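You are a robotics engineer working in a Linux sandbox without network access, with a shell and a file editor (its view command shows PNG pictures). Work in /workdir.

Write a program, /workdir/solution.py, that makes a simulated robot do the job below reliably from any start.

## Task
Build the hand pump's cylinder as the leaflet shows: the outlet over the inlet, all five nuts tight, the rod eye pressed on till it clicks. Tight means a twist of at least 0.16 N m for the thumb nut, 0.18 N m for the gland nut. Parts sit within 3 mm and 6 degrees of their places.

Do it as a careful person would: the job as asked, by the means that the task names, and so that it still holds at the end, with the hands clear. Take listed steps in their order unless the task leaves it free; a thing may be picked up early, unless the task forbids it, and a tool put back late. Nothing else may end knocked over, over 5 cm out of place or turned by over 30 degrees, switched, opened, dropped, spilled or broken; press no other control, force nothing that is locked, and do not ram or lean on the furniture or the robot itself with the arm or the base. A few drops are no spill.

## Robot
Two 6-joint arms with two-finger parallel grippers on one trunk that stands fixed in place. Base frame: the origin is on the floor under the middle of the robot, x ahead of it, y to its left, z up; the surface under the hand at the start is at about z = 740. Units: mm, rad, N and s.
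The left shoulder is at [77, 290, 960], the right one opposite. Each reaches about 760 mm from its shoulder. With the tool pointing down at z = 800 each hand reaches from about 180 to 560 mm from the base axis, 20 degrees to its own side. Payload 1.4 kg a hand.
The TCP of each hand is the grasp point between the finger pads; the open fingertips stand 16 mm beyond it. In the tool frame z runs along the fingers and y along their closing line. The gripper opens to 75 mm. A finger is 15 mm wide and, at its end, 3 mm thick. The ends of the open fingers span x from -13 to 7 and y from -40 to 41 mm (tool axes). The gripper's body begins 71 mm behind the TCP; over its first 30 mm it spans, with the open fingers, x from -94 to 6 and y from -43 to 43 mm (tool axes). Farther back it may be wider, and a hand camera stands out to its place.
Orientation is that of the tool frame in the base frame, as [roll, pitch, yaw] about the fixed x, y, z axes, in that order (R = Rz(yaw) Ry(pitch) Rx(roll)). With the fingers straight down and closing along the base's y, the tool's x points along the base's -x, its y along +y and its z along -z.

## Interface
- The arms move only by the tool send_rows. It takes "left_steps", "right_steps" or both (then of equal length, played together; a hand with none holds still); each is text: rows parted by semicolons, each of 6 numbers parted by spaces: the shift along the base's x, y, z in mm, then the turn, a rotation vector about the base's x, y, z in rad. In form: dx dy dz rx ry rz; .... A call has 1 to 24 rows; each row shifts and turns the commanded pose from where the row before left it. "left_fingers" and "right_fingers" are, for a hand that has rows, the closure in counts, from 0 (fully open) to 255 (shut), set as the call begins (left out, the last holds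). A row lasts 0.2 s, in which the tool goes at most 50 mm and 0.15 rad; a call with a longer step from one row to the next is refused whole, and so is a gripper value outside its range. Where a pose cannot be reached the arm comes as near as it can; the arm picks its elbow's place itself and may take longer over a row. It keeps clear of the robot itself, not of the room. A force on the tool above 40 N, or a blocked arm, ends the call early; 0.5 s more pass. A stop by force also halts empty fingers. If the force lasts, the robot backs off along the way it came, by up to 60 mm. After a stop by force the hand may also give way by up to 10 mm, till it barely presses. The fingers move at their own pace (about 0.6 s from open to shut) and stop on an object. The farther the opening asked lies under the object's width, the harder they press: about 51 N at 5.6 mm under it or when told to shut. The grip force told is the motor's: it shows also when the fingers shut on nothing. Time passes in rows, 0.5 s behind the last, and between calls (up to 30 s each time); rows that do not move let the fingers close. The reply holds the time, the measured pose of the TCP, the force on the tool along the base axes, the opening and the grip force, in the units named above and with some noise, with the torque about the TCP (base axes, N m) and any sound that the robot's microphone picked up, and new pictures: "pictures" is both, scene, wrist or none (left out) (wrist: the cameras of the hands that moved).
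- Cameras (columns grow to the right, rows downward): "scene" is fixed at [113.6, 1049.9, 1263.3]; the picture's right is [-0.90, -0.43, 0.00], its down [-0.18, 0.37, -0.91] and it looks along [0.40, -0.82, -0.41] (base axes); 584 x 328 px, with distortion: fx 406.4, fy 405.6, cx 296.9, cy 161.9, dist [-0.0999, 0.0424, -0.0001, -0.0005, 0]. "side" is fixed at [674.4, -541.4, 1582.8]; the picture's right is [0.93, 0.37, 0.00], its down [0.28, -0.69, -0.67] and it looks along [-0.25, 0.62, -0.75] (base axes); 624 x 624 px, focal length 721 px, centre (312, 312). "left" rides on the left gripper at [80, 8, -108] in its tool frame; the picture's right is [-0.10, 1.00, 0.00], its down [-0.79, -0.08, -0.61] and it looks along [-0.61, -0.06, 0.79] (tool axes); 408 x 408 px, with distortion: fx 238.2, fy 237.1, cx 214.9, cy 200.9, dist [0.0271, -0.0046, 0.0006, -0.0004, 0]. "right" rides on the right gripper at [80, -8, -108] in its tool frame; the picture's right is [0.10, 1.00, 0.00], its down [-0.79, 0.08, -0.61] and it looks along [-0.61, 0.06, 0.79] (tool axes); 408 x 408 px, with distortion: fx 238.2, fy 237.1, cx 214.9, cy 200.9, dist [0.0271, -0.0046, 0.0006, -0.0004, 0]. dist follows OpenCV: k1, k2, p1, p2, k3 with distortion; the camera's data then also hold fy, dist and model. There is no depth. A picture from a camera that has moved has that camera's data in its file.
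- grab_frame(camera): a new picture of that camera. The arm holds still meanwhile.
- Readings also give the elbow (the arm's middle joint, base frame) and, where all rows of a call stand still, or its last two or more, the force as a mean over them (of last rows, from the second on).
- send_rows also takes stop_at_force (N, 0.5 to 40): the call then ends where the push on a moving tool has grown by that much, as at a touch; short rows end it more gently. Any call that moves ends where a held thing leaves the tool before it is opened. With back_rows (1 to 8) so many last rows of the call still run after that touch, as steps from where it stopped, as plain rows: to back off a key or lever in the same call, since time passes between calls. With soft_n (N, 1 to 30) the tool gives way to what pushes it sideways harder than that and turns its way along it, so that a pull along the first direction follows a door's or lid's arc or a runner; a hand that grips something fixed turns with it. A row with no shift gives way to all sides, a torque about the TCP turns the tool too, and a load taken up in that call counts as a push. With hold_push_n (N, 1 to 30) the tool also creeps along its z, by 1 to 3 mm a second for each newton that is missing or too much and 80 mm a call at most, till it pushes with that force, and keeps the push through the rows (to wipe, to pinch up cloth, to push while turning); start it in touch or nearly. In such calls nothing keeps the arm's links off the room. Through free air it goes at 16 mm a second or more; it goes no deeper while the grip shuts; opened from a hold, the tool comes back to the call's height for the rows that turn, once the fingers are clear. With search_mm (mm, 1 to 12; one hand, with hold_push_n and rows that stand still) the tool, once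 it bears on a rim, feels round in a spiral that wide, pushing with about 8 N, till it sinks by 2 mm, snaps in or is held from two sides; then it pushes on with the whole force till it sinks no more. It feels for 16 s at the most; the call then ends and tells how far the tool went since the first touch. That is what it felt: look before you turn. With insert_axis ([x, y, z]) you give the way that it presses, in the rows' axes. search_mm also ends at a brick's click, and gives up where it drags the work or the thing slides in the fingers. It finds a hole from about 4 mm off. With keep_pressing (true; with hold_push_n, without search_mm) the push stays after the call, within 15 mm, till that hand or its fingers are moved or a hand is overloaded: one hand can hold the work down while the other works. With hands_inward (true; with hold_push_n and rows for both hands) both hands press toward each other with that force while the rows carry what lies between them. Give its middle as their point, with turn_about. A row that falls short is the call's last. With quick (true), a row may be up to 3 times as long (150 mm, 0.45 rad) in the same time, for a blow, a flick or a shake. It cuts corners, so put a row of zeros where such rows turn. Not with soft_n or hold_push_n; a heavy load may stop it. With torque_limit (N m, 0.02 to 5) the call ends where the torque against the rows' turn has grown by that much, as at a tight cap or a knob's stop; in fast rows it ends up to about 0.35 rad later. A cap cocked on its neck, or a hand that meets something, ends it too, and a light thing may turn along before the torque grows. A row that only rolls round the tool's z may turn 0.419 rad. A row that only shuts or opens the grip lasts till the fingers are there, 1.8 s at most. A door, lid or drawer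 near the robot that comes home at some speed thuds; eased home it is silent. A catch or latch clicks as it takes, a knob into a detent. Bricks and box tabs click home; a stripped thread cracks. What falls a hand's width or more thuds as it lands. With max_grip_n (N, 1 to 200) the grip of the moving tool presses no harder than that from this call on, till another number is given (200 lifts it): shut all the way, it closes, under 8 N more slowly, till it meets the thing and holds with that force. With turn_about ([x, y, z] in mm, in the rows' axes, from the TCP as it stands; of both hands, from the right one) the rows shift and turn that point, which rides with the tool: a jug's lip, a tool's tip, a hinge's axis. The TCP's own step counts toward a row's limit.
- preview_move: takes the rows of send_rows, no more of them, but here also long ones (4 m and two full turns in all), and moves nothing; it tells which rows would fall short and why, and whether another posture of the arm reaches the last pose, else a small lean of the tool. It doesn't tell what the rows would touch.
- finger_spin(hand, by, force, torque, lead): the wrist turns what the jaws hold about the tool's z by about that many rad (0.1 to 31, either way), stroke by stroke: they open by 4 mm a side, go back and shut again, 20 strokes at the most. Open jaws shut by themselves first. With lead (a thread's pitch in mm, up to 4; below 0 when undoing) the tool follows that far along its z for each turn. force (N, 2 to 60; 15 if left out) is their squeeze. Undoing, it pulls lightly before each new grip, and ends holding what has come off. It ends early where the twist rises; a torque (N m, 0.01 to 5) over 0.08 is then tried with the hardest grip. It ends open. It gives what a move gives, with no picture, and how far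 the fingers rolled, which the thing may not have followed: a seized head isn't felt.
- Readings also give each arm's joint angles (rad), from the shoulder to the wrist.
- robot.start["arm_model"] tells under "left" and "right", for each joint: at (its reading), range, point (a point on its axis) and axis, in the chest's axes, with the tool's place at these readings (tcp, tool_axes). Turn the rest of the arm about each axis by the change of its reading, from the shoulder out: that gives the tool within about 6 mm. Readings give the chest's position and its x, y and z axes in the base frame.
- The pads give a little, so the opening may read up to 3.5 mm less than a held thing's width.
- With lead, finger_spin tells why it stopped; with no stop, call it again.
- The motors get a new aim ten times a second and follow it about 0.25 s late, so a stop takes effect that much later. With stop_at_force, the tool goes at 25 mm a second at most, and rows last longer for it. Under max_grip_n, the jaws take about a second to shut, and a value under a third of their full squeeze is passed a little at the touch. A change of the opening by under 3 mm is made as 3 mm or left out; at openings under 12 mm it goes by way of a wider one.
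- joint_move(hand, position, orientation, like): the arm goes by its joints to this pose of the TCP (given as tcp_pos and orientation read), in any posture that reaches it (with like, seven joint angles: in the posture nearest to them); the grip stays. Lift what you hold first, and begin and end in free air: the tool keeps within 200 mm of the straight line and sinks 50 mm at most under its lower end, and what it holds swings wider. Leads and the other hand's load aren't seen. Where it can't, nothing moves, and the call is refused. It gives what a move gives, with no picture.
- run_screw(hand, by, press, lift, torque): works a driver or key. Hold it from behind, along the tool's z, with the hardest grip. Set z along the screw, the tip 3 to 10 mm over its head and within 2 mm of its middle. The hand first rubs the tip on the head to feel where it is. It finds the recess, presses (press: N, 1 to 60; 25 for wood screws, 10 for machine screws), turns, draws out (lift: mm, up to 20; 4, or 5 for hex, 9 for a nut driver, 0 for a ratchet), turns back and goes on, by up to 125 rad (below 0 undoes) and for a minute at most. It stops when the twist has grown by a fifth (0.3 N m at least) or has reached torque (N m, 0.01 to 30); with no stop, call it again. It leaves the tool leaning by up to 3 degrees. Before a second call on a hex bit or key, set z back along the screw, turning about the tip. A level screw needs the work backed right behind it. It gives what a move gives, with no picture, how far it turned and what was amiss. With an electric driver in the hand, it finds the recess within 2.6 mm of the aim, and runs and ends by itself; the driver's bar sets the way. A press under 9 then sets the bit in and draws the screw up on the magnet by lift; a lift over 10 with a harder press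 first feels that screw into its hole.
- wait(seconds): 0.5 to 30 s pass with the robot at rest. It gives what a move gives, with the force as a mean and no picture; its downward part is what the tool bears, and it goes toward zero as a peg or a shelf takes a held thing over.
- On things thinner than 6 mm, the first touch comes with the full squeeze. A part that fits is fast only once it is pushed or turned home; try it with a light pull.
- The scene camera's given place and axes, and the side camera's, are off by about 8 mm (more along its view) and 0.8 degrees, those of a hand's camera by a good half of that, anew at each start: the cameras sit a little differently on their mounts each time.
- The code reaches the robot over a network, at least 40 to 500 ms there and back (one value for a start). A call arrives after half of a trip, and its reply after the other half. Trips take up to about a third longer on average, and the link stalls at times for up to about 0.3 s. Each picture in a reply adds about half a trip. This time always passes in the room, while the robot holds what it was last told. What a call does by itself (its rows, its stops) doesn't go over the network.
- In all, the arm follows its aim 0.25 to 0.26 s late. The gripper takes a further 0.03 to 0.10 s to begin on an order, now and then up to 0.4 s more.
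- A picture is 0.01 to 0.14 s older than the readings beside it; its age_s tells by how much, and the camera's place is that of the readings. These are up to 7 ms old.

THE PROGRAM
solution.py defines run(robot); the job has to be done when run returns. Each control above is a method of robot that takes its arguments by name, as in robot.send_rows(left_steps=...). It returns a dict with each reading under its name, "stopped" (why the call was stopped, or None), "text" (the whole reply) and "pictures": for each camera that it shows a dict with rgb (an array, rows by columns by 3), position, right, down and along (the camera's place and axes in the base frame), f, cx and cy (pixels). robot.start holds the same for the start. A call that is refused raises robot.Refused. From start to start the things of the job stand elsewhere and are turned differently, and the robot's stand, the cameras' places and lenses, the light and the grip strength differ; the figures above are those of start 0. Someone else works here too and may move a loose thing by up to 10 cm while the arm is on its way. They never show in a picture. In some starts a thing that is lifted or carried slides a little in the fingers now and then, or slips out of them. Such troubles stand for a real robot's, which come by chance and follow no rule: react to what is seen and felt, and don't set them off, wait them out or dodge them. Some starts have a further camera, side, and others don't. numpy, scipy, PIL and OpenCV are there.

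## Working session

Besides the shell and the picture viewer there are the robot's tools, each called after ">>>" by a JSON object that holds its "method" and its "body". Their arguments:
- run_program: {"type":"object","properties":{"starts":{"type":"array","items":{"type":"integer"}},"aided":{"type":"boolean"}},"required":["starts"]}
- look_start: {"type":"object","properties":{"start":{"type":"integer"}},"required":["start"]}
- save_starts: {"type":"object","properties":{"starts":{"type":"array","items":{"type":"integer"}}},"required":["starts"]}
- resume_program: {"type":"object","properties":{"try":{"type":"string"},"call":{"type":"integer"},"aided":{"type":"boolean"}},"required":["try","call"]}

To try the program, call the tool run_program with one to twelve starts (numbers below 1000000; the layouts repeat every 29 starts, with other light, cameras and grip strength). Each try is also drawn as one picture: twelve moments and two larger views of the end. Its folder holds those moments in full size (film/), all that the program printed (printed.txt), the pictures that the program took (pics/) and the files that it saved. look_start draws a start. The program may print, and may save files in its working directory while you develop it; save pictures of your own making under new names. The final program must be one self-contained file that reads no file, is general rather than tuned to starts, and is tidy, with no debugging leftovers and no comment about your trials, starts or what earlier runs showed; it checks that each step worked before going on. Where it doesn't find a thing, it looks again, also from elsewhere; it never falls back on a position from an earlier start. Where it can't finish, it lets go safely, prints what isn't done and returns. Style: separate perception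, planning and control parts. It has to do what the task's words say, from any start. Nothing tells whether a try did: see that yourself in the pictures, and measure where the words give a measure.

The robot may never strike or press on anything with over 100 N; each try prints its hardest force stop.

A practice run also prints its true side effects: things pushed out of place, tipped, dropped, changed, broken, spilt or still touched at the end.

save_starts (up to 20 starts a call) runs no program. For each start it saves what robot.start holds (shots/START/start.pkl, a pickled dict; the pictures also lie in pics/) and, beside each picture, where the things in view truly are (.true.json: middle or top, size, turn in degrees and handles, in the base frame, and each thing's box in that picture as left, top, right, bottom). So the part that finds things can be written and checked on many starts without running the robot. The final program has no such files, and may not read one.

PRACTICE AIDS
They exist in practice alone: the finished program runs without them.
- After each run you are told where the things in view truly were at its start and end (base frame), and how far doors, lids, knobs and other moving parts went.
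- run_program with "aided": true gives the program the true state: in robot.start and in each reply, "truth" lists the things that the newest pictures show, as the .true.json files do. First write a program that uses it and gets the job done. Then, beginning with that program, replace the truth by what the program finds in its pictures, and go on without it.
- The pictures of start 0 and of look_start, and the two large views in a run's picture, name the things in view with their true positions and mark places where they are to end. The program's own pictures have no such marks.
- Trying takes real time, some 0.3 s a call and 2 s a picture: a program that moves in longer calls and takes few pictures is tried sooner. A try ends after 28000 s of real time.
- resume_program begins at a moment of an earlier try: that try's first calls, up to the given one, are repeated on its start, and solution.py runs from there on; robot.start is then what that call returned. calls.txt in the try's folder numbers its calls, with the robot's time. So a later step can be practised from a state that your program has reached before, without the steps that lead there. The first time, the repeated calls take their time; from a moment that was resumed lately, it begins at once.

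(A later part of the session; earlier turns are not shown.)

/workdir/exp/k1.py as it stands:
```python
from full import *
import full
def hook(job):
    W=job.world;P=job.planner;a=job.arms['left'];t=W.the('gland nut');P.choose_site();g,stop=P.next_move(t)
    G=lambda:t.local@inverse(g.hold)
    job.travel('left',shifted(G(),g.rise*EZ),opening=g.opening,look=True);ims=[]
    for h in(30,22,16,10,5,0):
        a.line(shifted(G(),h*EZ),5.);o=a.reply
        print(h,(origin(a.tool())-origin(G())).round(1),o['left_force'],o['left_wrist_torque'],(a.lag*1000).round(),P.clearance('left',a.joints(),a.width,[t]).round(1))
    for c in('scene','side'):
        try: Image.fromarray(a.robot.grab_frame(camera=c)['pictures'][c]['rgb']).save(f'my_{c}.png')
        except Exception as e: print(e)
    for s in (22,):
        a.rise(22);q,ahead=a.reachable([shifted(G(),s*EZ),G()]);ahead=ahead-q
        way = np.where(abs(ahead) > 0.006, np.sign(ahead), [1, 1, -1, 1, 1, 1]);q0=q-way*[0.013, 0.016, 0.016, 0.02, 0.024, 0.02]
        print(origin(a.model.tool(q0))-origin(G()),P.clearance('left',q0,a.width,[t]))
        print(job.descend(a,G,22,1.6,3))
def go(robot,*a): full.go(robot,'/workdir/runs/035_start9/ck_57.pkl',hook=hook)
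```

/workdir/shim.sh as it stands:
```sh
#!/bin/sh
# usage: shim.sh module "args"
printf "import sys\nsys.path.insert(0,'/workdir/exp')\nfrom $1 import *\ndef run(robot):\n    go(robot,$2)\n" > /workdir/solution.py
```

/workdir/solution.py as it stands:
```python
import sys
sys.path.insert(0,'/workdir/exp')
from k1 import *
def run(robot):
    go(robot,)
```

```bash
cd /workdir; rm -f STOP; ./shim.sh full "hang=3"; cat solution.py
```

```text
import sys
sys.path.insert(0,'/workdir/exp')
from full import *
def run(robot):
    go(robot,hang=3)
```

>>> {"method": "run_program", "body": {"starts": [10,11,12,13,14,15,16,17,18,19], "aided": true}}

```text
start 10: the program ran to its end; ended at 2809 s after 1084 calls; force stops 0; side effects: none; picture: runs/037_start10/film.png
truly, at the start (base frame, mm): valve ball middle [547.0, -299.0, 749.0], turned -67.0 degrees; barrel seal middle [480.0, -292.0, 762.0], turned -10.0 degrees; clear barrel middle [575.0, 63.0, 797.0], turned 24.0 degrees; pump piston middle [549.0, 181.0, 821.0], turned 107.0 degrees; valve disc middle [466.0, -376.0, 762.0], turned -10.0 degrees; cylinder head middle [312.0, -57.0, 757.0], turned 148.0 degrees; gland seal middle [423.0, -266.0, 762.0], turned -10.0 degrees; rubber buffer middle [324.0, -162.0, 745.0], turned -14.0 degrees; thumb nut middle [421.0, 24.0, 747.0], turned 90.0 degrees; thumb nut middle [549.0, -48.0, 747.0], turned 179.0 degrees; thumb nut middle [281.0, -441.0, 747.0], turned 18.0 degrees; thumb nut middle [276.0, -339.0, 747.0], turned 146.0 degrees; gland nut middle [609.0, -195.0, 748.0], turned 140.0 degrees; rod eye middle [526.0, -433.0, 749.0], turned -9.0 degrees; parts board middle [410.0, -350.0, 752.0], turned -100.0 degrees; cylinder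 foot middle [472.0, -125.0, 824.0], turned -100.0 degrees
truly, at the end (base frame, mm): valve ball middle [349.0, 149.0, 772.0], turned -36.0 degrees; barrel seal middle [349.0, 148.0, 765.0], turned 83.0 degrees; clear barrel middle [348.0, 149.0, 825.0], turned 22.0 degrees; pump piston middle [348.0, 149.0, 865.0], turned 90.0 degrees; valve disc middle [348.0, 150.0, 802.0], turned 75.0 degrees; cylinder head middle [344.0, 138.0, 895.0], turned -113.0 degrees; gland seal middle [348.0, 149.0, 915.0], turned 50.0 degrees; rubber buffer middle [348.0, 149.0, 926.0], turned 22.0 degrees; thumb nut middle [367.0, 104.0, 903.0], turned 38.0 degrees; thumb nut middle [330.0, 193.0, 903.0], turned -172.0 degrees; thumb nut middle [304.0, 130.0, 903.0], turned 40.0 degrees; thumb nut middle [393.0, 167.0, 903.0], turned -141.0 degrees; gland nut middle [348.0, 149.0, 913.0], turned -173.0 degrees; rod eye middle [348.0, 149.0, 953.0], turned -139.0 degrees; parts board middle [410.0, -350.0, 752.0], turned -101.0 degrees; cylinder foot middle [344.0, 137.0, 824.0], turned -112.0 degrees
survey@86 missing [], ball@154 z18, seal@184 z34, barrel@213 z27, piston@240 z44, disc@280 z60, head@342 z137, nut@384 z162, r@437 z157, nut@454 z162, r@498 z157, nut@544 z162, r@597 z157, nut@646 z162, r@687 z157, t@802 z137, gseal@844 z176, gnut@887 z169, r@915 z166, t@969 z164, buffer@1000 z181, eye@1082 z197, END t=2808.9 pics=484 real=6216 cpu=259 mem=376

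start 11: the program ran to its end; ended at 261 s after 61 calls; force stops 0; side effects: none; picture: runs/037_start11/film.png
truly, at the start (base frame, mm): valve ball middle [382.0, -136.0, 749.0], turned 64.0 degrees; barrel seal middle [546.0, -43.0, 762.0], turned 32.0 degrees; clear barrel middle [333.0, 388.0, 797.0], turned 101.0 degrees; pump piston middle [502.0, 170.0, 821.0], turned -138.0 degrees; valve disc middle [592.0, -115.0, 762.0], turned 32.0 degrees; cylinder head middle [334.0, -20.0, 757.0], turned -123.0 degrees; gland seal middle [487.0, -62.0, 762.0], turned 32.0 degrees; rubber buffer middle [553.0, -319.0, 745.0], turned 173.0 degrees; thumb nut middle [514.0, -202.0, 759.0], turned -35.0 degrees; thumb nut middle [610.0, 0.0, 747.0], turned -91.0 degrees; thumb nut middle [399.0, -198.0, 747.0], turned -88.0 degrees; thumb nut middle [573.0, 78.0, 747.0], turned 141.0 degrees; gland nut middle [465.0, -176.0, 760.0], turned -131.0 degrees; rod eye middle [672.0, -228.0, 749.0], turned -139.0 degrees; cylinder foot middle [428.0, 75.0, 824.0], turned -58.0 degrees; parts board middle [533.0, -133.0, 752.0], turned -58.0 degrees
truly, at the end (base frame, mm): valve ball middle [382.0, -136.0, 749.0], turned 64.0 degrees; barrel seal middle [546.0, -43.0, 762.0], turned 32.0 degrees; clear barrel middle [333.0, 388.0, 797.0], turned 101.0 degrees; pump piston middle [502.0, 170.0, 821.0], turned -138.0 degrees; valve disc middle [592.0, -115.0, 762.0], turned 32.0 degrees; cylinder head middle [334.0, -20.0, 757.0], turned -123.0 degrees; gland seal middle [487.0, -62.0, 762.0], turned 32.0 degrees; rubber buffer middle [553.0, -319.0, 745.0], turned 173.0 degrees; thumb nut middle [514.0, -202.0, 759.0], turned -35.0 degrees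; thumb nut middle [610.0, 0.0, 747.0], turned -91.0 degrees; thumb nut middle [399.0, -198.0, 747.0], turned -88.0 degrees; thumb nut middle [573.0, 78.0, 747.0], turned 141.0 degrees; gland nut middle [465.0, -176.0, 760.0], turned -131.0 degrees; rod eye middle [672.0, -228.0, 749.0], turned -139.0 degrees; pump leaflet middle [595.0, 442.0, 873.0], turned -60.0 degrees; cylinder foot middle [428.0, 75.0, 824.0], turned -58.0 degrees
[60] Stopped the left arm was stopped on its way: out of reach
 t=261.1 pics=45 real=759 cpu=61 mem=375

start 12: the program ran to its end; ended at 2826 s after 1231 calls; force stops 0; side effects: none; picture: runs/037_start12/film.png
truly, at the start (base frame, mm): valve ball middle [649.0, -208.0, 749.0], turned -68.0 degrees; barrel seal middle [552.0, -1.0, 762.0], turned 14.0 degrees; clear barrel middle [415.0, 404.0, 797.0], turned -151.0 degrees; pump piston middle [266.0, 367.0, 821.0], turned -85.0 degrees; valve disc middle [574.0, -83.0, 762.0], turned 14.0 degrees; cylinder head middle [375.0, 263.0, 757.0], turned -149.0 degrees; gland seal middle [490.0, 0.0, 762.0], turned 14.0 degrees; rubber buffer middle [421.0, -102.0, 757.0], turned -73.0 degrees; thumb nut middle [642.0, -157.0, 750.0], turned 129.0 degrees; thumb nut middle [363.0, -75.0, 747.0], turned 111.0 degrees; thumb nut middle [675.0, -118.0, 747.0], turned -99.0 degrees; thumb nut middle [369.0, 88.0, 747.0], turned 6.0 degrees; gland nut middle [581.0, 238.0, 748.0], turned -49.0 degrees; rod eye middle [413.0, -12.0, 761.0], turned -58.0 degrees; parts board middle [512.0, -83.0, 752.0], turned -76.0 degrees; cylinder foot middle [477.0, 148.0, 824.0], turned -76.0 degrees
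truly, at the end (base frame, mm): valve ball middle [339.0, 140.0, 772.0], turned 113.0 degrees; barrel seal middle [339.0, 140.0, 765.0], turned 25.0 degrees; clear barrel middle [339.0, 141.0, 825.0], turned -179.0 degrees; pump piston middle [338.0, 141.0, 865.0], turned -117.0 degrees; valve disc middle [338.0, 141.0, 802.0], turned 62.0 degrees; cylinder head middle [335.0, 128.0, 895.0], turned -106.0 degrees; gland seal middle [339.0, 141.0, 915.0], turned 21.0 degrees; rubber buffer middle [339.0, 141.0, 926.0], turned -53.0 degrees; thumb nut middle [297.0, 117.0, 903.0], turned 160.0 degrees; thumb nut middle [315.0, 182.0, 904.0], turned -137.0 degrees; thumb nut middle [381.0, 164.0, 903.0], turned -20.0 degrees; thumb nut middle [362.0, 98.0, 903.0], turned -103.0 degrees; gland nut middle [339.0, 140.0, 913.0], turned -84.0 degrees; rod eye middle [339.0, 141.0, 953.0], turned 20.0 degrees; cylinder foot middle [335.0, 128.0, 824.0], turned -106.0 degrees; parts board middle [512.0, -83.0, 752.0], turned -76.0 degrees
[128] the ball cannot be reached as it seemed.
[290] the head is not where it was.
[860] the gland seal cannot be reached as it seemed.
[1029] the buffer cannot be reached as it seemed.
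[1058] the buffer cannot be reached as it seemed.
[1094] the buffer cannot be reached as it seemed.
[1186] the eye cannot be reached as it seemed.
survey@65 missing [], ball@171 z19, seal@185 z33 tilt9, barrel@221 z27, piston@249 z44, disc@289 z60, head@332 z137, nut@356 z162, r@408 z157, nut@433 z162, r@473 z158, nut@503 z162, r@545 z158, nut@592 z162, r@638 z156, t@840 z137, gseal@896 z174, gnut@923 z169, r@947 z166, t@1006 z164, buffer@1149 z181, eye@1230 z197, END t=2825.6 pics=500 real=6148 cpu=312 mem=379

start 13: the program ran to its end; ended at 914 s after 251 calls; force stops 0; side effects: none; picture: runs/037_start13/film.png
truly, at the start (base frame, mm): valve ball middle [374.0, -133.0, 749.0], turned -141.0 degrees; barrel seal middle [547.0, 60.0, 762.0], turned 2.0 degrees; clear barrel middle [485.0, 332.0, 797.0], turned 127.0 degrees; pump piston middle [365.0, 251.0, 821.0], turned 3.0 degrees; valve disc middle [553.0, -25.0, 762.0], turned 2.0 degrees; cylinder head middle [451.0, 469.0, 757.0], turned 26.0 degrees; gland seal middle [487.0, 72.0, 762.0], turned 2.0 degrees; rubber buffer middle [643.0, 140.0, 745.0], turned -13.0 degrees; thumb nut middle [667.0, -76.0, 747.0], turned 85.0 degrees; thumb nut middle [618.0, 228.0, 747.0], turned -109.0 degrees; thumb nut middle [648.0, 37.0, 747.0], turned -65.0 degrees; thumb nut middle [464.0, -216.0, 747.0], turned -86.0 degrees; gland nut middle [403.0, 70.0, 760.0], turned 23.0 degrees; rod eye middle [624.0, 87.0, 749.0], turned 1.0 degrees; cylinder foot middle [504.0, 190.0, 824.0], turned -84.0 degrees; parts board middle [492.0, -13.0, 752.0], turned -88.0 degrees
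truly, at the end (base frame, mm): valve ball middle [374.0, 240.0, 772.0], turned 137.0 degrees; barrel seal middle [375.0, 240.0, 779.0], turned 35.0 degrees; clear barrel middle [512.0, 350.0, 767.0], turned -154.0 degrees; pump piston middle [313.0, 522.0, 821.0], turned 48.0 degrees; valve disc middle [553.0, -25.0, 762.0], turned 2.0 degrees; cylinder head middle [451.0, 469.0, 757.0], turned 26.0 degrees; gland seal middle [487.0, 72.0, 762.0], turned 2.0 degrees; rubber buffer middle [643.0, 140.0, 745.0], turned -13.0 degrees; thumb nut middle [667.0, -76.0, 747.0], turned 85.0 degrees; thumb nut middle [618.0, 228.0, 747.0], turned -109.0 degrees; thumb nut middle [648.0, 37.0, 747.0], turned -65.0 degrees; thumb nut middle [464.0, -216.0, 747.0], turned -86.0 degrees; gland nut middle [403.0, 70.0, 760.0], turned 23.0 degrees; rod eye middle [624.0, 87.0, 749.0], turned 1.0 degrees; cylinder foot middle [378.0, 229.0, 824.0], turned -72.0 degrees; pump leaflet middle [705.0, 558.0, 873.0], turned -89.0 degrees
hang
[140] the barrel is not where it was.
[232] the barrel does not go on.
[237] the barrel is to be looked for where it was put.
[245] the barrel cannot be reached.
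[251] the barrel cannot be reached.
survey@72 missing ['head'], ball@119 z20, seal@139 z19 tilt33 t=914.2 pics=161 real=1663 cpu=178 mem=371

start 14: the program ran to its end; ended at 609 s after 164 calls; force stops 0; side effects: none; picture: runs/037_start14/film.png
truly, at the start (base frame, mm): valve ball middle [351.0, -164.0, 749.0], turned 4.0 degrees; barrel seal middle [561.0, -89.0, 762.0], turned 0.0 degrees; clear barrel middle [602.0, 415.0, 797.0], turned 110.0 degrees; pump piston middle [583.0, 317.0, 821.0], turned 76.0 degrees; valve disc middle [563.0, -174.0, 762.0], turned 0.0 degrees; cylinder head middle [462.0, 265.0, 757.0], turned -60.0 degrees; gland seal middle [501.0, -74.0, 762.0], turned 0.0 degrees; rubber buffer middle [401.0, -216.0, 752.0], turned 71.0 degrees; thumb nut middle [627.0, -309.0, 747.0], turned 137.0 degrees; thumb nut middle [392.0, -308.0, 747.0], turned -91.0 degrees; thumb nut middle [381.0, 49.0, 747.0], turned 29.0 degrees; thumb nut middle [670.0, -118.0, 747.0], turned -139.0 degrees; gland nut middle [399.0, 142.0, 748.0], turned 46.0 degrees; rod eye middle [560.0, -22.0, 748.0], turned 140.0 degrees; cylinder foot middle [506.0, 63.0, 824.0], turned -88.0 degrees; parts board middle [503.0, -159.0, 752.0], turned -90.0 degrees
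truly, at the end (base frame, mm): valve ball middle [372.0, 173.0, 772.0], turned -39.0 degrees; barrel seal middle [561.0, -89.0, 762.0], turned 0.0 degrees; clear barrel middle [602.0, 415.0, 797.0], turned 110.0 degrees; pump piston middle [583.0, 317.0, 821.0], turned 76.0 degrees; valve disc middle [563.0, -174.0, 762.0], turned 0.0 degrees; cylinder head middle [462.0, 265.0, 757.0], turned -60.0 degrees; gland seal middle [501.0, -74.0, 762.0], turned 0.0 degrees; rubber buffer middle [401.0, -216.0, 752.0], turned 71.0 degrees; thumb nut middle [627.0, -309.0, 747.0], turned 137.0 degrees; thumb nut middle [392.0, -308.0, 747.0], turned -91.0 degrees; thumb nut middle [381.0, 49.0, 747.0], turned 29.0 degrees; thumb nut middle [670.0, -118.0, 747.0], turned -139.0 degrees; gland nut middle [392.0, 499.0, 748.0], turned 104.0 degrees; rod eye middle [560.0, -22.0, 748.0], turned 140.0 degrees; cylinder foot middle [375.0, 161.0, 824.0], turned -83.0 degrees; parts board middle [503.0, -159.0, 752.0], turned -90.0 degrees
hang
[164] no clear path for the left arm.
[164] no ball was found.
[164] no ball was found.
[164] no ball was found.
[164] no ball was found.
survey@98 missing ['ball'] t=609.3 pics=115 real=1119 cpu=132 mem=367

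start 15: the program ran to its end; ended at 1681 s after 548 calls; force stops 0; side effects: pump foot tipped; picture: runs/037_start15/film.png
truly, at the start (base frame, mm): valve ball middle [338.0, -298.0, 749.0], turned -25.0 degrees; barrel seal middle [501.0, -132.0, 762.0], turned -35.0 degrees; clear barrel middle [788.0, 122.0, 797.0], turned 110.0 degrees; pump piston middle [550.0, 226.0, 821.0], turned 150.0 degrees; valve disc middle [454.0, -203.0, 762.0], turned -35.0 degrees; cylinder head middle [630.0, 357.0, 757.0], turned 168.0 degrees; gland seal middle [460.0, -86.0, 762.0], turned -35.0 degrees; rubber buffer middle [347.0, -239.0, 757.0], turned 125.0 degrees; thumb nut middle [624.0, 128.0, 747.0], turned -60.0 degrees; thumb nut middle [546.0, -205.0, 747.0], turned 144.0 degrees; thumb nut middle [426.0, 88.0, 747.0], turned -158.0 degrees; thumb nut middle [403.0, -262.0, 759.0], turned 82.0 degrees; gland nut middle [476.0, 72.0, 748.0], turned 149.0 degrees; rod eye middle [431.0, 17.0, 749.0], turned -52.0 degrees; parts board middle [413.0, -156.0, 752.0], turned -125.0 degrees; cylinder foot middle [541.0, 31.0, 824.0], turned -126.0 degrees
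truly, at the end (base frame, mm): valve ball middle [410.0, 152.0, 787.0], turned -125.0 degrees; barrel seal middle [405.0, 147.0, 788.0], turned -47.0 degrees; clear barrel middle [457.0, 186.0, 784.0], turned -123.0 degrees; pump piston middle [540.0, 212.0, 786.0], turned 103.0 degrees; valve disc middle [479.0, 197.0, 783.0], turned -72.0 degrees; cylinder head middle [554.0, 202.0, 786.0], turned -75.0 degrees; gland seal middle [462.0, -87.0, 762.0], turned -35.0 degrees; rubber buffer middle [347.0, -239.0, 757.0], turned 125.0 degrees; thumb nut middle [624.0, 128.0, 747.0], turned -60.0 degrees; thumb nut middle [546.0, -205.0, 747.0], turned 144.0 degrees; thumb nut middle [294.0, -59.0, 747.0], turned -178.0 degrees; thumb nut middle [403.0, -262.0, 759.0], turned 82.0 degrees; gland nut middle [341.0, -24.0, 748.0], turned 130.0 degrees; rod eye middle [272.0, -118.0, 749.0], turned 45.0 degrees; cylinder foot middle [448.0, 183.0, 807.0], turned -141.0 degrees; parts board middle [414.0, -157.0, 752.0], turned -126.0 degrees
[470] the head does not go on.
[475] the head is to be looked for where it was put.
[530] no head was found.
[539] the foot is not where it was.
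[548] the foot is not where it was.
survey@114 missing ['head', 'ball', 'gland seal'], ball@231 z19, seal@258 z30 tilt11, barrel@305 z27, piston@330 z44, disc@370 z60 t=1680.6 pics=334 real=2469 cpu=236 mem=376

start 16: the program ran to its end; ended at 1459 s after 617 calls; force stops 0; side effects: none; picture: runs/037_start16/film.png
truly, at the start (base frame, mm): valve ball middle [691.0, -69.0, 749.0], turned 16.0 degrees; barrel seal middle [552.0, -67.0, 762.0], turned 34.0 degrees; clear barrel middle [673.0, 190.0, 797.0], turned 13.0 degrees; pump piston middle [486.0, 260.0, 821.0], turned 158.0 degrees; valve disc middle [602.0, -136.0, 762.0], turned 34.0 degrees; cylinder head middle [324.0, 299.0, 757.0], turned -98.0 degrees; gland seal middle [494.0, -89.0, 762.0], turned 34.0 degrees; rubber buffer middle [655.0, 89.0, 745.0], turned -137.0 degrees; thumb nut middle [374.0, 52.0, 747.0], turned -7.0 degrees; thumb nut middle [423.0, 172.0, 747.0], turned -178.0 degrees; thumb nut middle [392.0, 123.0, 747.0], turned 79.0 degrees; thumb nut middle [693.0, -31.0, 747.0], turned -174.0 degrees; gland nut middle [402.0, -94.0, 748.0], turned -135.0 degrees; rod eye middle [505.0, -237.0, 761.0], turned 131.0 degrees; cylinder foot middle [525.0, 103.0, 824.0], turned -75.0 degrees; parts board middle [544.0, -158.0, 752.0], turned -56.0 degrees
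truly, at the end (base frame, mm): valve ball middle [370.0, 181.0, 772.0], turned -54.0 degrees; barrel seal middle [370.0, 180.0, 765.0], turned 43.0 degrees; clear barrel middle [369.0, 181.0, 825.0], turned 43.0 degrees; pump piston middle [369.0, 181.0, 866.0], turned 136.0 degrees; valve disc middle [369.0, 182.0, 802.0], turned 81.0 degrees; cylinder head middle [373.0, 168.0, 895.0], turned -71.0 degrees; gland seal middle [494.0, -89.0, 762.0], turned 34.0 degrees; rubber buffer middle [655.0, 89.0, 745.0], turned -137.0 degrees; thumb nut middle [326.0, 202.0, 905.0], turned -42.0 degrees; thumb nut middle [412.0, 159.0, 905.0], turned -21.0 degrees; thumb nut middle [391.0, 223.0, 904.0], turned -154.0 degrees; thumb nut middle [693.0, -31.0, 747.0], turned -174.0 degrees; gland nut middle [402.0, -94.0, 748.0], turned -135.0 degrees; rod eye middle [504.0, -238.0, 761.0], turned -139.0 degrees; parts board middle [544.0, -158.0, 752.0], turned -56.0 degrees; cylinder foot middle [373.0, 169.0, 824.0], turned -72.0 degrees
[548] the thumb nut is not between the fingers.
[560] the thumb nut is not between the fingers.
[570] the thumb nut is not between the fingers.
[584] the thumb nut is not between the fingers.
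^^^^^^^^^^^^^^^^^^^^^^^^^^^^^
                         np.clip(guess, low + 1e-4, high - 1e-4), bounds=(low, high), max_nfev=20).x
                         ^^^^^^^^^^^^^^^^^^^^^^^^^^^^^^^^^^^^^^^^^^^^^^^^^^^^^^^^^^^^^^^^^^^^^^^^^
    return func(*args, **kwargs)
    raise ValueError("Initial guess is outside of provided bounds")
ValueError: Initial guess is outside of provided bounds

survey@52 missing [], ball@139 z16, seal@172 z34, barrel@212 z27, piston@249 z44, disc@293 z60, head@325 z137, nut@389 z162, r@430 z158, nut@447 z162, r@484 z158, nut@506 z162, r@597 z157 t=1458.5 pics=283 real=3469 cpu=212 mem=394

start 17: the program ran to its end; ended at 4046 s after 1583 calls; force stops 0; side effects: pump gland nut is still touched; picture: runs/037_start17/film.png
truly, at the start (base frame, mm): valve ball middle [632.0, -135.0, 749.0], turned 161.0 degrees; barrel seal middle [414.0, -248.0, 762.0], turned -15.0 degrees; clear barrel middle [532.0, 115.0, 797.0], turned 128.0 degrees; pump piston middle [686.0, 170.0, 821.0], turned -101.0 degrees; valve disc middle [394.0, -331.0, 762.0], turned -15.0 degrees; cylinder head middle [404.0, 142.0, 757.0], turned -103.0 degrees; gland seal middle [360.0, -218.0, 762.0], turned -15.0 degrees; rubber buffer middle [306.0, -419.0, 752.0], turned -178.0 degrees; thumb nut middle [330.0, -367.0, 759.0], turned -43.0 degrees; thumb nut middle [532.0, -18.0, 747.0], turned -158.0 degrees; thumb nut middle [278.0, -466.0, 747.0], turned -151.0 degrees; thumb nut middle [323.0, -115.0, 747.0], turned -35.0 degrees; gland nut middle [426.0, -462.0, 748.0], turned -41.0 degrees; rod eye middle [575.0, -299.0, 749.0], turned 47.0 degrees; parts board middle [340.0, -301.0, 752.0], turned -105.0 degrees; cylinder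 foot middle [483.0, -119.0, 824.0], turned -100.0 degrees
truly, at the end (base frame, mm): valve ball middle [327.0, 62.0, 772.0], turned -26.0 degrees; barrel seal middle [326.0, 61.0, 765.0], turned -12.0 degrees; clear barrel middle [326.0, 62.0, 825.0], turned 146.0 degrees; pump piston middle [326.0, 63.0, 865.0], turned -130.0 degrees; valve disc middle [327.0, 63.0, 802.0], turned 27.0 degrees; cylinder head middle [325.0, 50.0, 895.0], turned -97.0 degrees; gland seal middle [326.0, 63.0, 915.0], turned 6.0 degrees; rubber buffer middle [306.0, -419.0, 752.0], turned -179.0 degrees; thumb nut middle [365.0, 91.0, 903.0], turned 1.0 degrees; thumb nut middle [297.0, 99.0, 903.0], turned -170.0 degrees; thumb nut middle [289.0, 32.0, 903.0], turned -141.0 degrees; thumb nut middle [356.0, 24.0, 903.0], turned -93.0 degrees; gland nut middle [327.0, 62.0, 969.0], turned 11.0 degrees; rod eye middle [575.0, -299.0, 749.0], turned 47.0 degrees; cylinder foot middle [325.0, 49.0, 824.0], turned -97.0 degrees; parts board middle [340.0, -301.0, 752.0], turned -105.0 degrees
[133] the thumb nut cannot be reached as it seemed.
[727] the thumb nut is not where it was.
[1250] the gland nut does not go down.
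[1330] the gland nut does not go down.
[1411] the gland nut does not go down.
[1495] the gland nut does not go down.
[1583] the gland nut does not go down.
survey@108 missing ['head', 'gland nut'], ball@277 z16, seal@322 z22 tilt22, barrel@394 z27, piston@425 z44, disc@467 z60, head@509 z137, nut@614 z162, r@661 z157, nut@688 z162, r@725 z158, nut@762 z162, r@802 z157, nut@858 z162, r@905 z157, t@1115 z137, gseal@1153 z179 tilt2 t=4045.7 pics=912 real=10800 cpu=442 mem=393

start 18: the program ran to its end; ended at 3857 s after 1497 calls; force stops 0; side effects: none; picture: runs/037_start18/film.png
truly, at the start (base frame, mm): valve ball middle [525.0, -157.0, 749.0], turned -167.0 degrees; barrel seal middle [481.0, -91.0, 762.0], turned -31.0 degrees; clear barrel middle [374.0, 132.0, 797.0], turned 89.0 degrees; pump piston middle [595.0, 178.0, 821.0], turned 21.0 degrees; valve disc middle [440.0, -165.0, 762.0], turned -31.0 degrees; cylinder head middle [652.0, 329.0, 757.0], turned -126.0 degrees; gland seal middle [437.0, -47.0, 762.0], turned -31.0 degrees; rubber buffer middle [427.0, -268.0, 752.0], turned -158.0 degrees; thumb nut middle [339.0, -275.0, 747.0], turned 128.0 degrees; thumb nut middle [219.0, -89.0, 747.0], turned 43.0 degrees; thumb nut middle [242.0, -184.0, 747.0], turned -156.0 degrees; thumb nut middle [563.0, -30.0, 747.0], turned 174.0 degrees; gland nut middle [267.0, -62.0, 748.0], turned -139.0 degrees; rod eye middle [592.0, -133.0, 749.0], turned -109.0 degrees; parts board middle [396.0, -121.0, 752.0], turned -121.0 degrees; cylinder foot middle [519.0, 64.0, 824.0], turned -121.0 degrees
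truly, at the end (base frame, mm): valve ball middle [375.0, 137.0, 772.0], turned -121.0 degrees; barrel seal middle [376.0, 137.0, 765.0], turned -34.0 degrees; clear barrel middle [375.0, 138.0, 825.0], turned 79.0 degrees; pump piston middle [375.0, 139.0, 865.0], turned 6.0 degrees; valve disc middle [375.0, 139.0, 802.0], turned 14.0 degrees; cylinder head middle [367.0, 128.0, 895.0], turned -129.0 degrees; gland seal middle [375.0, 139.0, 915.0], turned 23.0 degrees; rubber buffer middle [375.0, 139.0, 926.0], turned -62.0 degrees; thumb nut middle [328.0, 133.0, 903.0], turned 88.0 degrees; thumb nut middle [381.0, 90.0, 903.0], turned 173.0 degrees; thumb nut middle [371.0, 186.0, 903.0], turned -124.0 degrees; thumb nut middle [424.0, 143.0, 903.0], turned -169.0 degrees; gland nut middle [375.0, 138.0, 913.0], turned -122.0 degrees; rod eye middle [475.0, -87.0, 760.0], turned 56.0 degrees; parts board middle [390.0, -114.0, 752.0], turned -125.0 degrees; cylinder foot middle [368.0, 128.0, 824.0], turned -129.0 degrees
[239] no ball was found.
[327] no ball was found.
[1234] the buffer was not gripped.
[1328] the eye cannot be reached as it seemed.
[1356] the eye is to be looked for where it was put.
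[1439] the eye cannot be reached as it seemed.
[1470] the eye cannot be reached as it seemed.
[1497] the eye was not gripped.
survey@122 missing ['head', 'ball', 'eye'], ball@378 z19, seal@425 z30 tilt12, barrel@474 z27, piston@501 z44, disc@528 z60, head@560 z137, nut@587 z162, r@629 z158, nut@661 z162, r@702 z157, nut@741 z162, r@782 z158, nut@818 z162, r@856 z157, t@1070 z137, gseal@1107 z173 tilt2, gnut@1132 z169, r@1159 z165, t@1223 z164, buffer@1306 z181 tilt180 t=3857.2 pics=699 real=6687 cpu=388 mem=378

start 19: the program ran to its end; ended at 2148 s after 536 calls; force stops 0; side effects: none; picture: runs/037_start19/film.png
truly, at the start (base frame, mm): valve ball middle [420.0, -121.0, 761.0], turned -40.0 degrees; barrel seal middle [557.0, -132.0, 762.0], turned 9.0 degrees; clear barrel middle [480.0, 178.0, 797.0], turned 122.0 degrees; pump piston middle [466.0, 332.0, 821.0], turned -140.0 degrees; valve disc middle [572.0, -215.0, 762.0], turned 9.0 degrees; cylinder head middle [342.0, 205.0, 757.0], turned 128.0 degrees; gland seal middle [495.0, -126.0, 762.0], turned 9.0 degrees; rubber buffer middle [587.0, 8.0, 745.0], turned -141.0 degrees; thumb nut middle [631.0, -68.0, 747.0], turned 1.0 degrees; thumb nut middle [333.0, 43.0, 747.0], turned 177.0 degrees; thumb nut middle [405.0, -325.0, 747.0], turned -82.0 degrees; thumb nut middle [485.0, -265.0, 759.0], turned 101.0 degrees; gland nut middle [576.0, 62.0, 748.0], turned -36.0 degrees; rod eye middle [635.0, -251.0, 749.0], turned -170.0 degrees; cylinder foot middle [494.0, 23.0, 824.0], turned -81.0 degrees; parts board middle [510.0, -210.0, 752.0], turned -81.0 degrees
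truly, at the end (base frame, mm): valve ball middle [491.0, 36.0, 772.0], turned 127.0 degrees; barrel seal middle [557.0, -132.0, 762.0], turned 9.0 degrees; clear barrel middle [480.0, 178.0, 797.0], turned 122.0 degrees; pump piston middle [466.0, 332.0, 821.0], turned -140.0 degrees; valve disc middle [572.0, -215.0, 762.0], turned 9.0 degrees; cylinder head middle [342.0, 205.0, 757.0], turned 128.0 degrees; gland seal middle [495.0, -126.0, 762.0], turned 9.0 degrees; rubber buffer middle [587.0, 8.0, 745.0], turned -141.0 degrees; thumb nut middle [631.0, -68.0, 747.0], turned 1.0 degrees; thumb nut middle [333.0, 43.0, 747.0], turned 177.0 degrees; thumb nut middle [405.0, -325.0, 747.0], turned -82.0 degrees; thumb nut middle [485.0, -265.0, 759.0], turned 101.0 degrees; gland nut middle [576.0, 62.0, 748.0], turned -36.0 degrees; rod eye middle [635.0, -251.0, 749.0], turned -170.0 degrees; parts board middle [510.0, -210.0, 752.0], turned -81.0 degrees; cylinder foot middle [494.0, 23.0, 824.0], turned -81.0 degrees
[156] the left arm was stopped on its way: out of reach.
[265] no ball was found.
[396] the barrel seal is not where it was.
[435] the barrel seal is not where it was.
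[467] the barrel seal is not where it was.
[504] the barrel seal is not where it was.
[536] the barrel seal is not where it was.
survey@131 missing ['head', 'piston', 'ball', 'eye'], ball@394 z20 t=2147.7 pics=392 real=3032 cpu=503 mem=374
```

```bash
cd /workdir/exp; cat lg.sh; ./lg.sh 037_start11 54 62 260; tail -3 ../runs/037_start11/calls.txt | cut -c1-1500; echo; ./lg.sh 037_start19 125 160 260 | grep -v spot
```

```text
#!/bin/sh
awk -v a=$2 -v b=$3 '$1>=a && $1<=b' /workdir/runs/$1/log.txt | grep -v "  force [0-9]" | sed 's/  */ /g' | cut -c1-${4:-130}
 56 spot [ 674. -228. 752.] [('eye', (0.63), 90), ('eye', (0.51), 88), ('eye', (0.49), 92)]
 58 [58] left hand out of reach, approached as far as the arm can: row 11 (row 11: the arm would meet the robot's body; short by 6.0 mm and 0.017 rad)
 60 surprise [ -3. -13. -9. 8. 15. 15.] [-0.6, 0.0, -0.4]
 60 !! Stopped the left arm was stopped on its way: out of reach
59 256.6 s joint_move
60 257.5 s send_rows
61 261.1 s send_rows

 131 have board [ 494.82 -207.18 745.79] 0 1.0
 131 have foot [476.72 38.66 823.44] 0 0.4
 131 have barrel [465.28 182.41 797.77] 0 0.2
 131 have thumb nut [318.09 47.32 746.99] 0 0.7
 131 have buffer [571.96 11.72 744.99] 0 0.59
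 131 have gland seal [ 480.19 -123.78 759.04] 0 0.5
 131 have thumb nut [ 470.02 -261.41 759.01] 0 0.66
 131 have barrel seal [ 541.82 -129.05 762.41] 0 0.76
 131 have disc [ 556.9 -212.61 761.91] 0 0.67
 131 have thumb nut [622.06 -69.01 746.92] 0 0.63
 131 have thumb nut [ 388.64 -322.54 747. ] 0 0.59
 131 have gland nut [560.33 64.47 748.5 ] 0 0.54
 131 ===== 0 fit ('ball',) 538.1
 131 site None []
 150 large head 0 0.11 [318. 176. 740.]
 150 large piston 0 0.19 [220. 278. 740.]
 153 fits [(0.05), (0.09)]
 153 large piston 97 0.27 [205.54 284.45 764.53]
 154 [154] left hand out of reach, approached as far as the arm can: row 5 (row 5: the arm would meet the robot's body; short by 6.0 mm and 0.035 rad)
 156 surprise [ -3. 7. -10. 12. 11. -16.] [0.3, 0.4, -0.2]
 156 !! the left arm was stopped on its way: out of reach.
```

```bash
cd /workdir; cat src/a_geometry.py
```

```text
"""Builds the hand pump's cylinder from its loose parts.

Sections: geometry and kinematics; models of the parts and the hand; perception
(one filter for the arms' errors and the parts' poses, and the search for parts);
planning (clearance, paths, grasps); control (soft-joint motion); the task's steps.
Units are mm, rad, N and s, and poses are 4 x 4 matrices in the base frame.
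"""
import contextlib
import itertools
from collections import namedtuple
from functools import lru_cache

import cv2
import numpy as np
from scipy import ndimage
from scipy.optimize import least_squares
from scipy.sparse.csgraph import shortest_path
from scipy.spatial import ConvexHull, KDTree
from scipy.spatial.transform import Rotation

# ======================================================================================
# Geometry and kinematics
# ======================================================================================

EX, EY, EZ = np.eye(3)
TABLE, CELL = 740.0, 2.0
GRID = np.stack(np.meshgrid(np.arange(130, 900, CELL), np.arange(-600, 760, CELL), TABLE, indexing="ij"), -1)[:, :, 0]
SIDE, OTHER = {"left": 1, "right": -1}, {"left": "right", "right": "left"}
JOINT_LOW = np.array([-2.583, -1.536, 0.035, -1.536, 0.035, -2.059]) + 0.105
JOINT_HIGH = np.array([3.019, 2.059, 3.054, 1.536, 3.107, 2.059]) - 0.105
FINGERS_DOWN = np.diag([-1.0, 1.0, -1.0])
UPPER_ARM, FOREARM, WRIST_DROP = 264.0, np.array([245.0, 0.0, 60.0]), 74.0
WRIST_TO_TCP = np.array([-44.0, 0.0, -166.3])


def log(*a):  #DBG
    print(*[np.round(x, 2) if isinstance(x, (float, np.ndarray, np.floating)) else x for x in a])  #DBG
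#DBG
#DBG
def norm(v):
    return np.linalg.norm(v, axis=-1)


def unit(v):
    return v / (norm(v)[..., None] + 1e-12)


def skew(v):
    return np.cross(np.eye(3), np.asarray(v, float)[..., None, :])


def turn(vector):
    """Rotation matrices for rotation vectors."""
    angle = norm(vector)[..., None, None] + 1e-12
    k = skew(vector) / angle
    return np.eye(3) + np.sin(angle) * k + (1 - np.cos(angle)) * k @ k


def about(axis, angle):
    return turn(np.asarray(angle, float)[..., None] * axis)


def turn_vector(R):
    return Rotation.from_matrix(R).as_rotvec()


def turn_between(a, b):
    """The shortest rotation that takes direction a to direction b."""
    axis = np.cross(a, b)
    return turn(unit(axis + 1e-9 * EX) * np.arctan2(norm(axis), a @ b))


def wrap(angle, period=2 * np.pi):
    return (angle + period / 2) % period - period / 2


def pose(p=(0, 0, 0), R=np.eye(3)):
    p = np.asarray(p, float)
    T = np.zeros(np.broadcast_shapes(p.shape[:-1], R.shape[:-2]) + (4, 4))
    T[..., :3, :3], T[..., :3, 3], T[..., 3, 3] = R, p, 1
    return T


def origin(T):
    return T[..., :3, 3]


def axes(T):
    return T[..., :3, :3]


def yaw_of(T):
    return np.arctan2(T[..., 1, 0], T[..., 0, 0])


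def tilt_of(T):
    return np.arccos(np.clip(T[..., 2, 2], -1, 1))


def inverse(T):
    R = np.swapaxes(axes(T), -1, -2)
    return pose(-(R @ origin(T)[..., None])[..., 0], R)


def apply(T, points):
    """Points (n x 3, or one) carried by a pose or by each of a stack of poses."""
    points = np.asarray(points, float)
    if points.ndim == 1:
        return axes(T) @ points + origin(T)
    return points @ np.swapaxes(axes(T), -1, -2) + origin(T)[..., None, :]


def shifted(T, shift):
    return pose(origin(T) + shift, axes(T))


def nudged(T, motion):
    """The pose shifted by motion[:3] and turned about its own origin by motion[3:]."""
    return pose(origin(T) + motion[..., :3], turn(motion[..., 3:]) @ axes(T))


def motion_between(A, B):
    return np.r_[origin(B) - origin(A), turn_vector(axes(B) @ axes(A).T)]


def lever(offset):
    """Carries a small motion from one point to the point at this offset from it."""
    L = np.eye(6)
    L[:3, 3:] = -skew(offset)
    return L


def cell_of(points):
    """The cells of the table's grid under these points."""
    index = np.round((np.asarray(points)[..., :2] - GRID[0, 0, :2]) / CELL).astype(int)
    return tuple(np.moveaxis(np.clip(index, 0, np.array(GRID.shape[:2]) - 1), -1, 0))


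def arm_base(hand):
    return np.array([60.0, 300.0 * SIDE[hand], 960.0])


def heading(hand, point):
    offset = np.asarray(point)[..., :2] - arm_base(hand)[:2]
    return np.arctan2(offset[..., 1], offset[..., 0])


def reach_of(hand, point):
    return norm(np.asarray(point)[..., :2] - arm_base(hand)[:2])


def tool_axes(yaw, pitch=0.0, roll=0.0):
    """Fingers down, then leaning toward the direction yaw by pitch, the camera behind."""
    return about(EZ, yaw) @ about(EY, -np.asarray(pitch)) @ about(EZ, roll) @ FINGERS_DOWN


def chain(hand, q):
    """A point on each joint's axis, each axis, and the tool's pose."""
    s, q = SIDE[hand], np.moveaxis(np.asarray(q, float), -1, 0)
    R1 = about(EZ, -s * q[0])
    R2 = R1 @ about(EY, q[1])
    R3 = R2 @ about(EY, q[2] - np.pi / 2)
    R4 = R3 @ about(EY, q[3] - np.pi / 2)
    R5 = R4 @ about(EX, s * (q[4] - np.pi / 2))
    R6 = R5 @ about(EZ, s * q[5])
    shoulder = arm_base(hand) + 20 * R1[..., 0]
    elbow = shoulder + UPPER_ARM * R2[..., 2]
    fore = elbow + R3 @ FOREARM
    wrist = fore - WRIST_DROP * R4[..., 2]
    points = np.stack([shoulder - 20 * R1[..., 0], shoulder, elbow, fore, wrist, wrist], -2)
    spins = np.stack([-s * R1[..., 2], R1[..., 1], R1[..., 1], R1[..., 1],
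                      s * R4[..., 0], s * R5[..., 2]], -2)
    return points, spins, pose(wrist + R6 @ WRIST_TO_TCP, R6 @ FINGERS_DOWN)


def forward(hand, q):
    return chain(hand, q)[2]


def jacobian(hand, q):
    points, spins, T = chain(hand, q)
    return np.vstack([np.cross(spins, origin(T) - points).T, spins.T])


def joints_for(hand, T):
    """Joint angles for tool poses; NaN where the arm is too short."""
    s, R = SIDE[hand], axes(T) @ FINGERS_DOWN
    wrist = origin(T) - R @ WRIST_TO_TCP - arm_base(hand)
    yaw = np.arctan2(wrist[..., 1], wrist[..., 0])
    M = about(EZ, -yaw) @ R
    lean = np.arcsin(np.clip(-M[..., 1, 2], -1, 1))
    pitch = np.arctan2(M[..., 0, 2], M[..., 2, 2])
    roll = np.arctan2(M[..., 1, 0], M[..., 1, 1])
    r = norm(wrist[..., :2]) - 20 + WRIST_DROP * np.sin(pitch)
    z = wrist[..., 2] + WRIST_DROP * np.cos(pitch)
    fore = norm(FOREARM)
    cosine = (r * r + z * z - UPPER_ARM ** 2 - fore ** 2) / (2 * UPPER_ARM * fore)
    bend = np.arccos(np.where(abs(cosine) < 1, cosine, np.nan))
    q2 = np.arctan2(r, z) - np.arctan2(fore * np.sin(bend), UPPER_ARM + fore * cosine)
    q3 = bend + np.arctan2(FOREARM[2], FOREARM[0])
    return np.stack([-s * yaw, q2, q3, pitch - q2 - q3 + np.pi, s * lean + np.pi / 2, s * roll], -1)


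def joint_room(q):
    """Distance to the nearest joint limit or to the stretched elbow; negative if beyond."""
    room = np.minimum(q - JOINT_LOW, JOINT_HIGH - q).min(-1)
    return np.nan_to_num(np.minimum(room, q[..., 2] - 0.45), nan=-1.0)


def gravity_torque(hand, q):
    """What the links' weight puts on each joint, in N m."""
    points, spins, T = chain(hand, q)
    p = np.moveaxis(points, -2, 0)
    masses = [(1.47, (p[1] + p[2]) / 2), (0.98, (p[2] + p[3]) / 2), (0.47, 0.3 * p[3] + 0.7 * p[4]),
              (0.4, p[4] + 20 * T[..., :3, 2]), (0.7, p[4] + 80 * T[..., :3, 2])]
    torque = np.zeros(np.shape(q))
    for link, (mass, centre) in enumerate(masses):
        moment = np.cross(centre[..., None, :] - points, -9.81e-3 * mass * EZ)
        torque += (moment * spins).sum(-1) * (np.arange(6) <= link + 1)
    return torque
```

```bash
cd /workdir/exp; cat lib.py; cat q4.py; cat show.py; grep -l "robot's body" ../runs/03*/log.txt; grep -h "robot's body" ../runs/03*/log.txt | cut -c1-220
```

```text
import sys,pickle,glob,time,json,os
for _f in sorted(glob.glob('/workdir/src/*.py')): exec(compile(open(_f).read(),_f,'exec'))
from PIL import Image
np.set_printoptions(precision=2,suppress=True,linewidth=170)
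NAME={'valve ball':'ball','barrel seal':'barrel seal','clear barrel':'barrel','pump piston':'piston','valve disc':'disc','cylinder head':'head','gland seal':'gland seal','rubber buffer':'buffer','thumb nut':'thumb nut','gland nut':'gland nut','rod eye':'eye','cylinder foot':'foot','parts board':'board'}
def true_things(truth):
    out=[]
    for t in truth:
        k=NAME.get(t['name'])
        if not k: continue
        T=pose([*t['centre'][:2],t['foot_top_z'][0]],about(EZ,np.radians(t['yaw'])))
        if k=='board': T[2,3]=740
        if k in('foot','head'): T=T@pose([-12.5,0,0])
        if not any(o[0]==k and norm(origin(o[1])-origin(T))<.1 for o in out): out.append((k,T,t))
    return out
def shot_truth(s): return true_things([t for f in glob.glob(f'/workdir/shots/{s}/pics/*.true.json') for t in json.load(open(f))['things']])
def sheet(ims,cols,name='/workdir/v/a.png'):
    h=max(i.shape[0] for i in ims);w=max(i.shape[1] for i in ims);W=np.zeros((h*((len(ims)+cols-1)//cols),w*cols,3),np.uint8)
    for i,im in enumerate(ims): W[(i//cols)*h:(i//cols)*h+im.shape[0],(i%cols)*w:(i%cols)*w+im.shape[1]]=im
    Image.fromarray(W).save(name)
def overlay(W,v,k=2,gamma=.7,fingers=True):
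    im=cv2.resize((255*(v.rgb/255.)**gamma).astype(np.uint8),None,fx=k,fy=k,interpolation=cv2.INTER_CUBIC);cam=W.camera_of(v)
    for t in W.things+[v.hand]*fingers:
        o=W.outline(v,t.shapes if t!=v.hand else [FingerPair(v.reading.width)],W.pose_of(t),t)
        for u in v.pixels(cam,o.points): cv2.circle(im,tuple((((u+.5)*k-.5)*16).astype(int)),10,(0,255,0),-1,cv2.LINE_AA,4)
    return im
def read_pose(o,h): return pose(o[h+'_tcp_pos'],Rotation.from_euler('xyz',o[h+'_orientation']).as_matrix())
from show import *
import full
run=sys.argv[1];n,k,job=full.load(sorted(glob.glob(f'../runs/{run}/ck_*'),key=os.path.getmtime)[0])
for r in records(run):
    if int(sys.argv[2])<=r[0]<=int(sys.argv[3]):
        W,v=world_of(r);W.fixtures=job.world.fixtures;P=Planner(W);q=v.reading.joints;T=W.pose_of(v.hand)
        c,rad=link_spheres(v.hand,q);sp=hand_spheres(v.hand,round(v.reading.width));C=np.vstack([apply(T,sp[:,:3]),c]);Rr=np.r_[sp[:,3],rad]
        d={t.kind:min((s.distance(apply(inverse(W.pose_of(t)),C))-Rr).min() for s in t.shapes) for t in W.things};d['fix']=min((s.distance(C)-Rr).min() for s in W.fixtures);d['robot']=robot_distance(v.hand,C,Rr)
        print(r[0],v.hand,q,origin(T).round(),T[:3,2],T[:3,0],[(k,round(x)) for k,x in sorted(d.items(),key=lambda a:a[1])[:3]])
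"""show.py run call[:kind[:half]] ... : overlays of logged views"""
from lib import *
import lib
lib.log=lambda *a:None
def records(run):
    d=glob.glob(f'/workdir/runs/{run}*')[0] if not os.path.isdir(f'/workdir/runs/{run}') else f'/workdir/runs/{run}';R=[];f=open(d+'/views.pkl','rb')
    while True:
        try: R.append(pickle.load(f))
        except Exception: break
    out=[]
    for h in SIDE:
        P=sorted(glob.glob(d+f'/pics/*_{h}.png'),key=lambda p:int(os.path.basename(p).split('_')[0]));Q=[r for r in R if r[1]==h]
        out+=[r+(p,) for r,p in zip(Q[::-1],P[::-1])]
    return sorted(out,key=lambda r:r[0])
def view_of(r): return View(r[1],dict(r[2],rgb=np.array(Image.open(r[-1]).convert('RGB'))),Reading(*r[3]))
def world_of(r):
    W=World(MOUNTS);v=view_of(r)
    for h in SIDE: W.readings[h]=v.reading;W.arms[h].values=np.r_[r[4][h],0][:37];W.arms[h].last_joints=v.reading.joints
    W.covariance*=.001
    for k,T,c,f in r[5]:
        t=W.add(k,T,.5,.005,.005);t.fit=f
        if c==r[1]: W.place(t,inverse(W.pose_of(c))@T,.5,.01,.01,c)
    return W,v
if __name__=='__main__':
    R=records(sys.argv[1]);ims=[]
    for a in sys.argv[2:]:
        raw=a.endswith('r') and a[-2] in ':0123456789';a=(a[:-1] if raw else a).split(':');r=min(R,key=lambda r:abs(r[0]-int(a[0])));W,v=world_of(r)
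        if len(a)>1 and a[1] and not W.every(a[1].replace('_',' ')): W,v=world_of(r[:5]+(next(x for x in R if x[0]>r[0] and a[1].replace('_',' ') in [t[0] for t in x[5]])[5],)+r[6:])
        if len(a)>1 and a[1]:
            half=int(a[2]) if len(a)>2 and a[2] else 50;k=max(1,200//half);cam=W.camera_of(v)
            th=min(W.every(a[1].replace('_',' ')),key=lambda t:norm(W.middle_of(t)-origin(W.pose_of(v.hand))));u=np.clip(v.pixels(cam,W.middle_of(th)).astype(int),half,408-half)
            if raw: W.things=[]
            im=overlay(W,v,k,fingers=not raw)[(u[1]-half)*k:(u[1]+half)*k,(u[0]-half)*k:(u[0]+half)*k].copy()
        else:
            if raw: W.things=[]
            im=overlay(W,v,1,fingers=not raw)
        cv2.putText(im,str(r[0]),(3,14),0,.5,(255,255,0));ims.append(im)
    sheet(ims,min(4,len(ims)))
../runs/033_start1/log.txt
../runs/033_start2/log.txt
../runs/037_start11/log.txt
../runs/037_start19/log.txt
 228 [228] left hand out of reach, approached as far as the arm can: row 2 (row 2: the arm would meet the robot's body; short by 12.0 mm and 0.105 rad)
 231 [231] left hand out of reach, approached as far as the arm can: row 2 (row 2: the arm would meet the robot's body; short by 35.0 mm and 0.07 rad)
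 234 [234] left hand out of reach, approached as far as the arm can: row 2 (row 2: the arm would meet the robot's body; short by 36.0 mm and 0.105 rad)
 279 [279] left hand out of reach, approached as far as the arm can: row 1 (row 1: the arm would meet the robot's body; short by 10.0 mm and 0.052 rad)
 282 [282] left hand out of reach, approached as far as the arm can: row 3 (row 3: the arm would meet the robot's body; short by 16.0 mm and 0.07 rad)
 285 [285] left hand out of reach, approached as far as the arm can: row 3 (row 3: the arm would meet the robot's body; short by 25.0 mm and 0.087 rad)
 288 [288] left hand out of reach, approached as far as the arm can: row 2 (row 2: the arm would meet the robot's body; short by 18.0 mm and 0.07 rad)
 291 [291] left hand out of reach, approached as far as the arm can: row 3 (row 3: the arm would meet the robot's body; short by 26.0 mm and 0.105 rad)
 301 [301] left hand out of reach, approached as far as the arm can: row 1 (row 1: the arm would meet the robot's body; short by 10.0 mm and 0.07 rad)
 304 [304] left hand out of reach, approached as far as the arm can: row 2 (row 2: the arm would meet the robot's body; short by 10.0 mm and 0.035 rad)
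 307 [307] left hand out of reach, approached as far as the arm can: row 2 (row 2: the arm would meet the robot's body; short by 40.0 mm and 0.087 rad)
 310 [310] left hand out of reach, approached as far as the arm can: row 1 (row 1: the arm would meet the robot's body; short by 6.0 mm and 0.017 rad)
 313 [313] left hand out of reach, approached as far as the arm can: row 1 (row 1: the arm would meet the robot's body; short by 14.0 mm and 0.035 rad)
 316 [316] left hand out of reach, approached as far as the arm can: row 1 (row 1: the arm would meet the robot's body; short by 19.0 mm and 0.052 rad)
 333 [333] left hand out of reach, approached as far as the arm can: row 1 (row 1: the arm would meet the robot's body; short by 6.0 mm and 0.035 rad)
 336 [336] left hand out of reach, approached as far as the arm can: row 1 (row 1: the arm would meet the robot's body; short by 8.0 mm and 0.035 rad)
 339 [339] left hand out of reach, approached as far as the arm can: row 1 (row 1: the arm would meet the robot's body; short by 20.0 mm and 0.07 rad)
 342 [342] left hand out of reach, approached as far as the arm can: row 1 (row 1: the arm would meet the robot's body; short by 27.0 mm and 0.087 rad)
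 345 [345] left hand out of reach, approached as far as the arm can: row 1 (row 1: the arm would meet the robot's body; short by 34.0 mm and 0.105 rad)
 348 [348] left hand out of reach, approached as far as the arm can: row 1 (row 1: the arm would meet the robot's body; short by 34.0 mm and 0.105 rad)
 351 [351] left hand out of reach, approached as far as the arm can: row 1 (row 1: the arm would meet the robot's body; short by 46.0 mm and 0.122 rad)
 354 [354] left hand out of reach, approached as far as the arm can: row 1 (row 1: the arm would meet the robot's body; short by 44.0 mm and 0.122 rad)
 360 [360] left hand out of reach, approached as far as the arm can: row 1 (row 1: the arm would meet the robot's body; short by 4.0 mm and 0.017 rad)
 363 [363] left hand out of reach, approached as far as the arm can: row 1 (row 1: the arm would meet the robot's body; short by 5.0 mm and 0.017 rad)
 366 [366] left hand out of reach, approached as far as the arm can: row 1 (row 1: the arm would meet the robot's body; short by 15.0 mm and 0.052 rad)
 369 [369] left hand out of reach, approached as far as the arm can: row 1 (row 1: the arm would meet the robot's body; short by 17.0 mm and 0.052 rad)
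 372 [372] left hand out of reach, approached as far as the arm can: row 1 (row 1: the arm would meet the robot's body; short by 30.0 mm and 0.105 rad)
 375 [375] left hand out of reach, approached as far as the arm can: row 1 (row 1: the arm would meet the robot's body; short by 22.0 mm and 0.07 rad)
 378 [378] left hand out of reach, approached as far as the arm can: row 1 (row 1: the arm would meet the robot's body; short by 20.0 mm and 0.07 rad)
 381 [381] left hand out of reach, approached as far as the arm can: row 1 (row 1: the arm would meet the robot's body; short by 5.0 mm and 0.017 rad)
  58 [58] left hand out of reach, approached as far as the arm can: row 11 (row 11: the arm would meet the robot's body; short by 6.0 mm and 0.017 rad)
 154 [154] left hand out of reach, approached as far as the arm can: row 5 (row 5: the arm would meet the robot's body; short by 6.0 mm and 0.035 rad)
```

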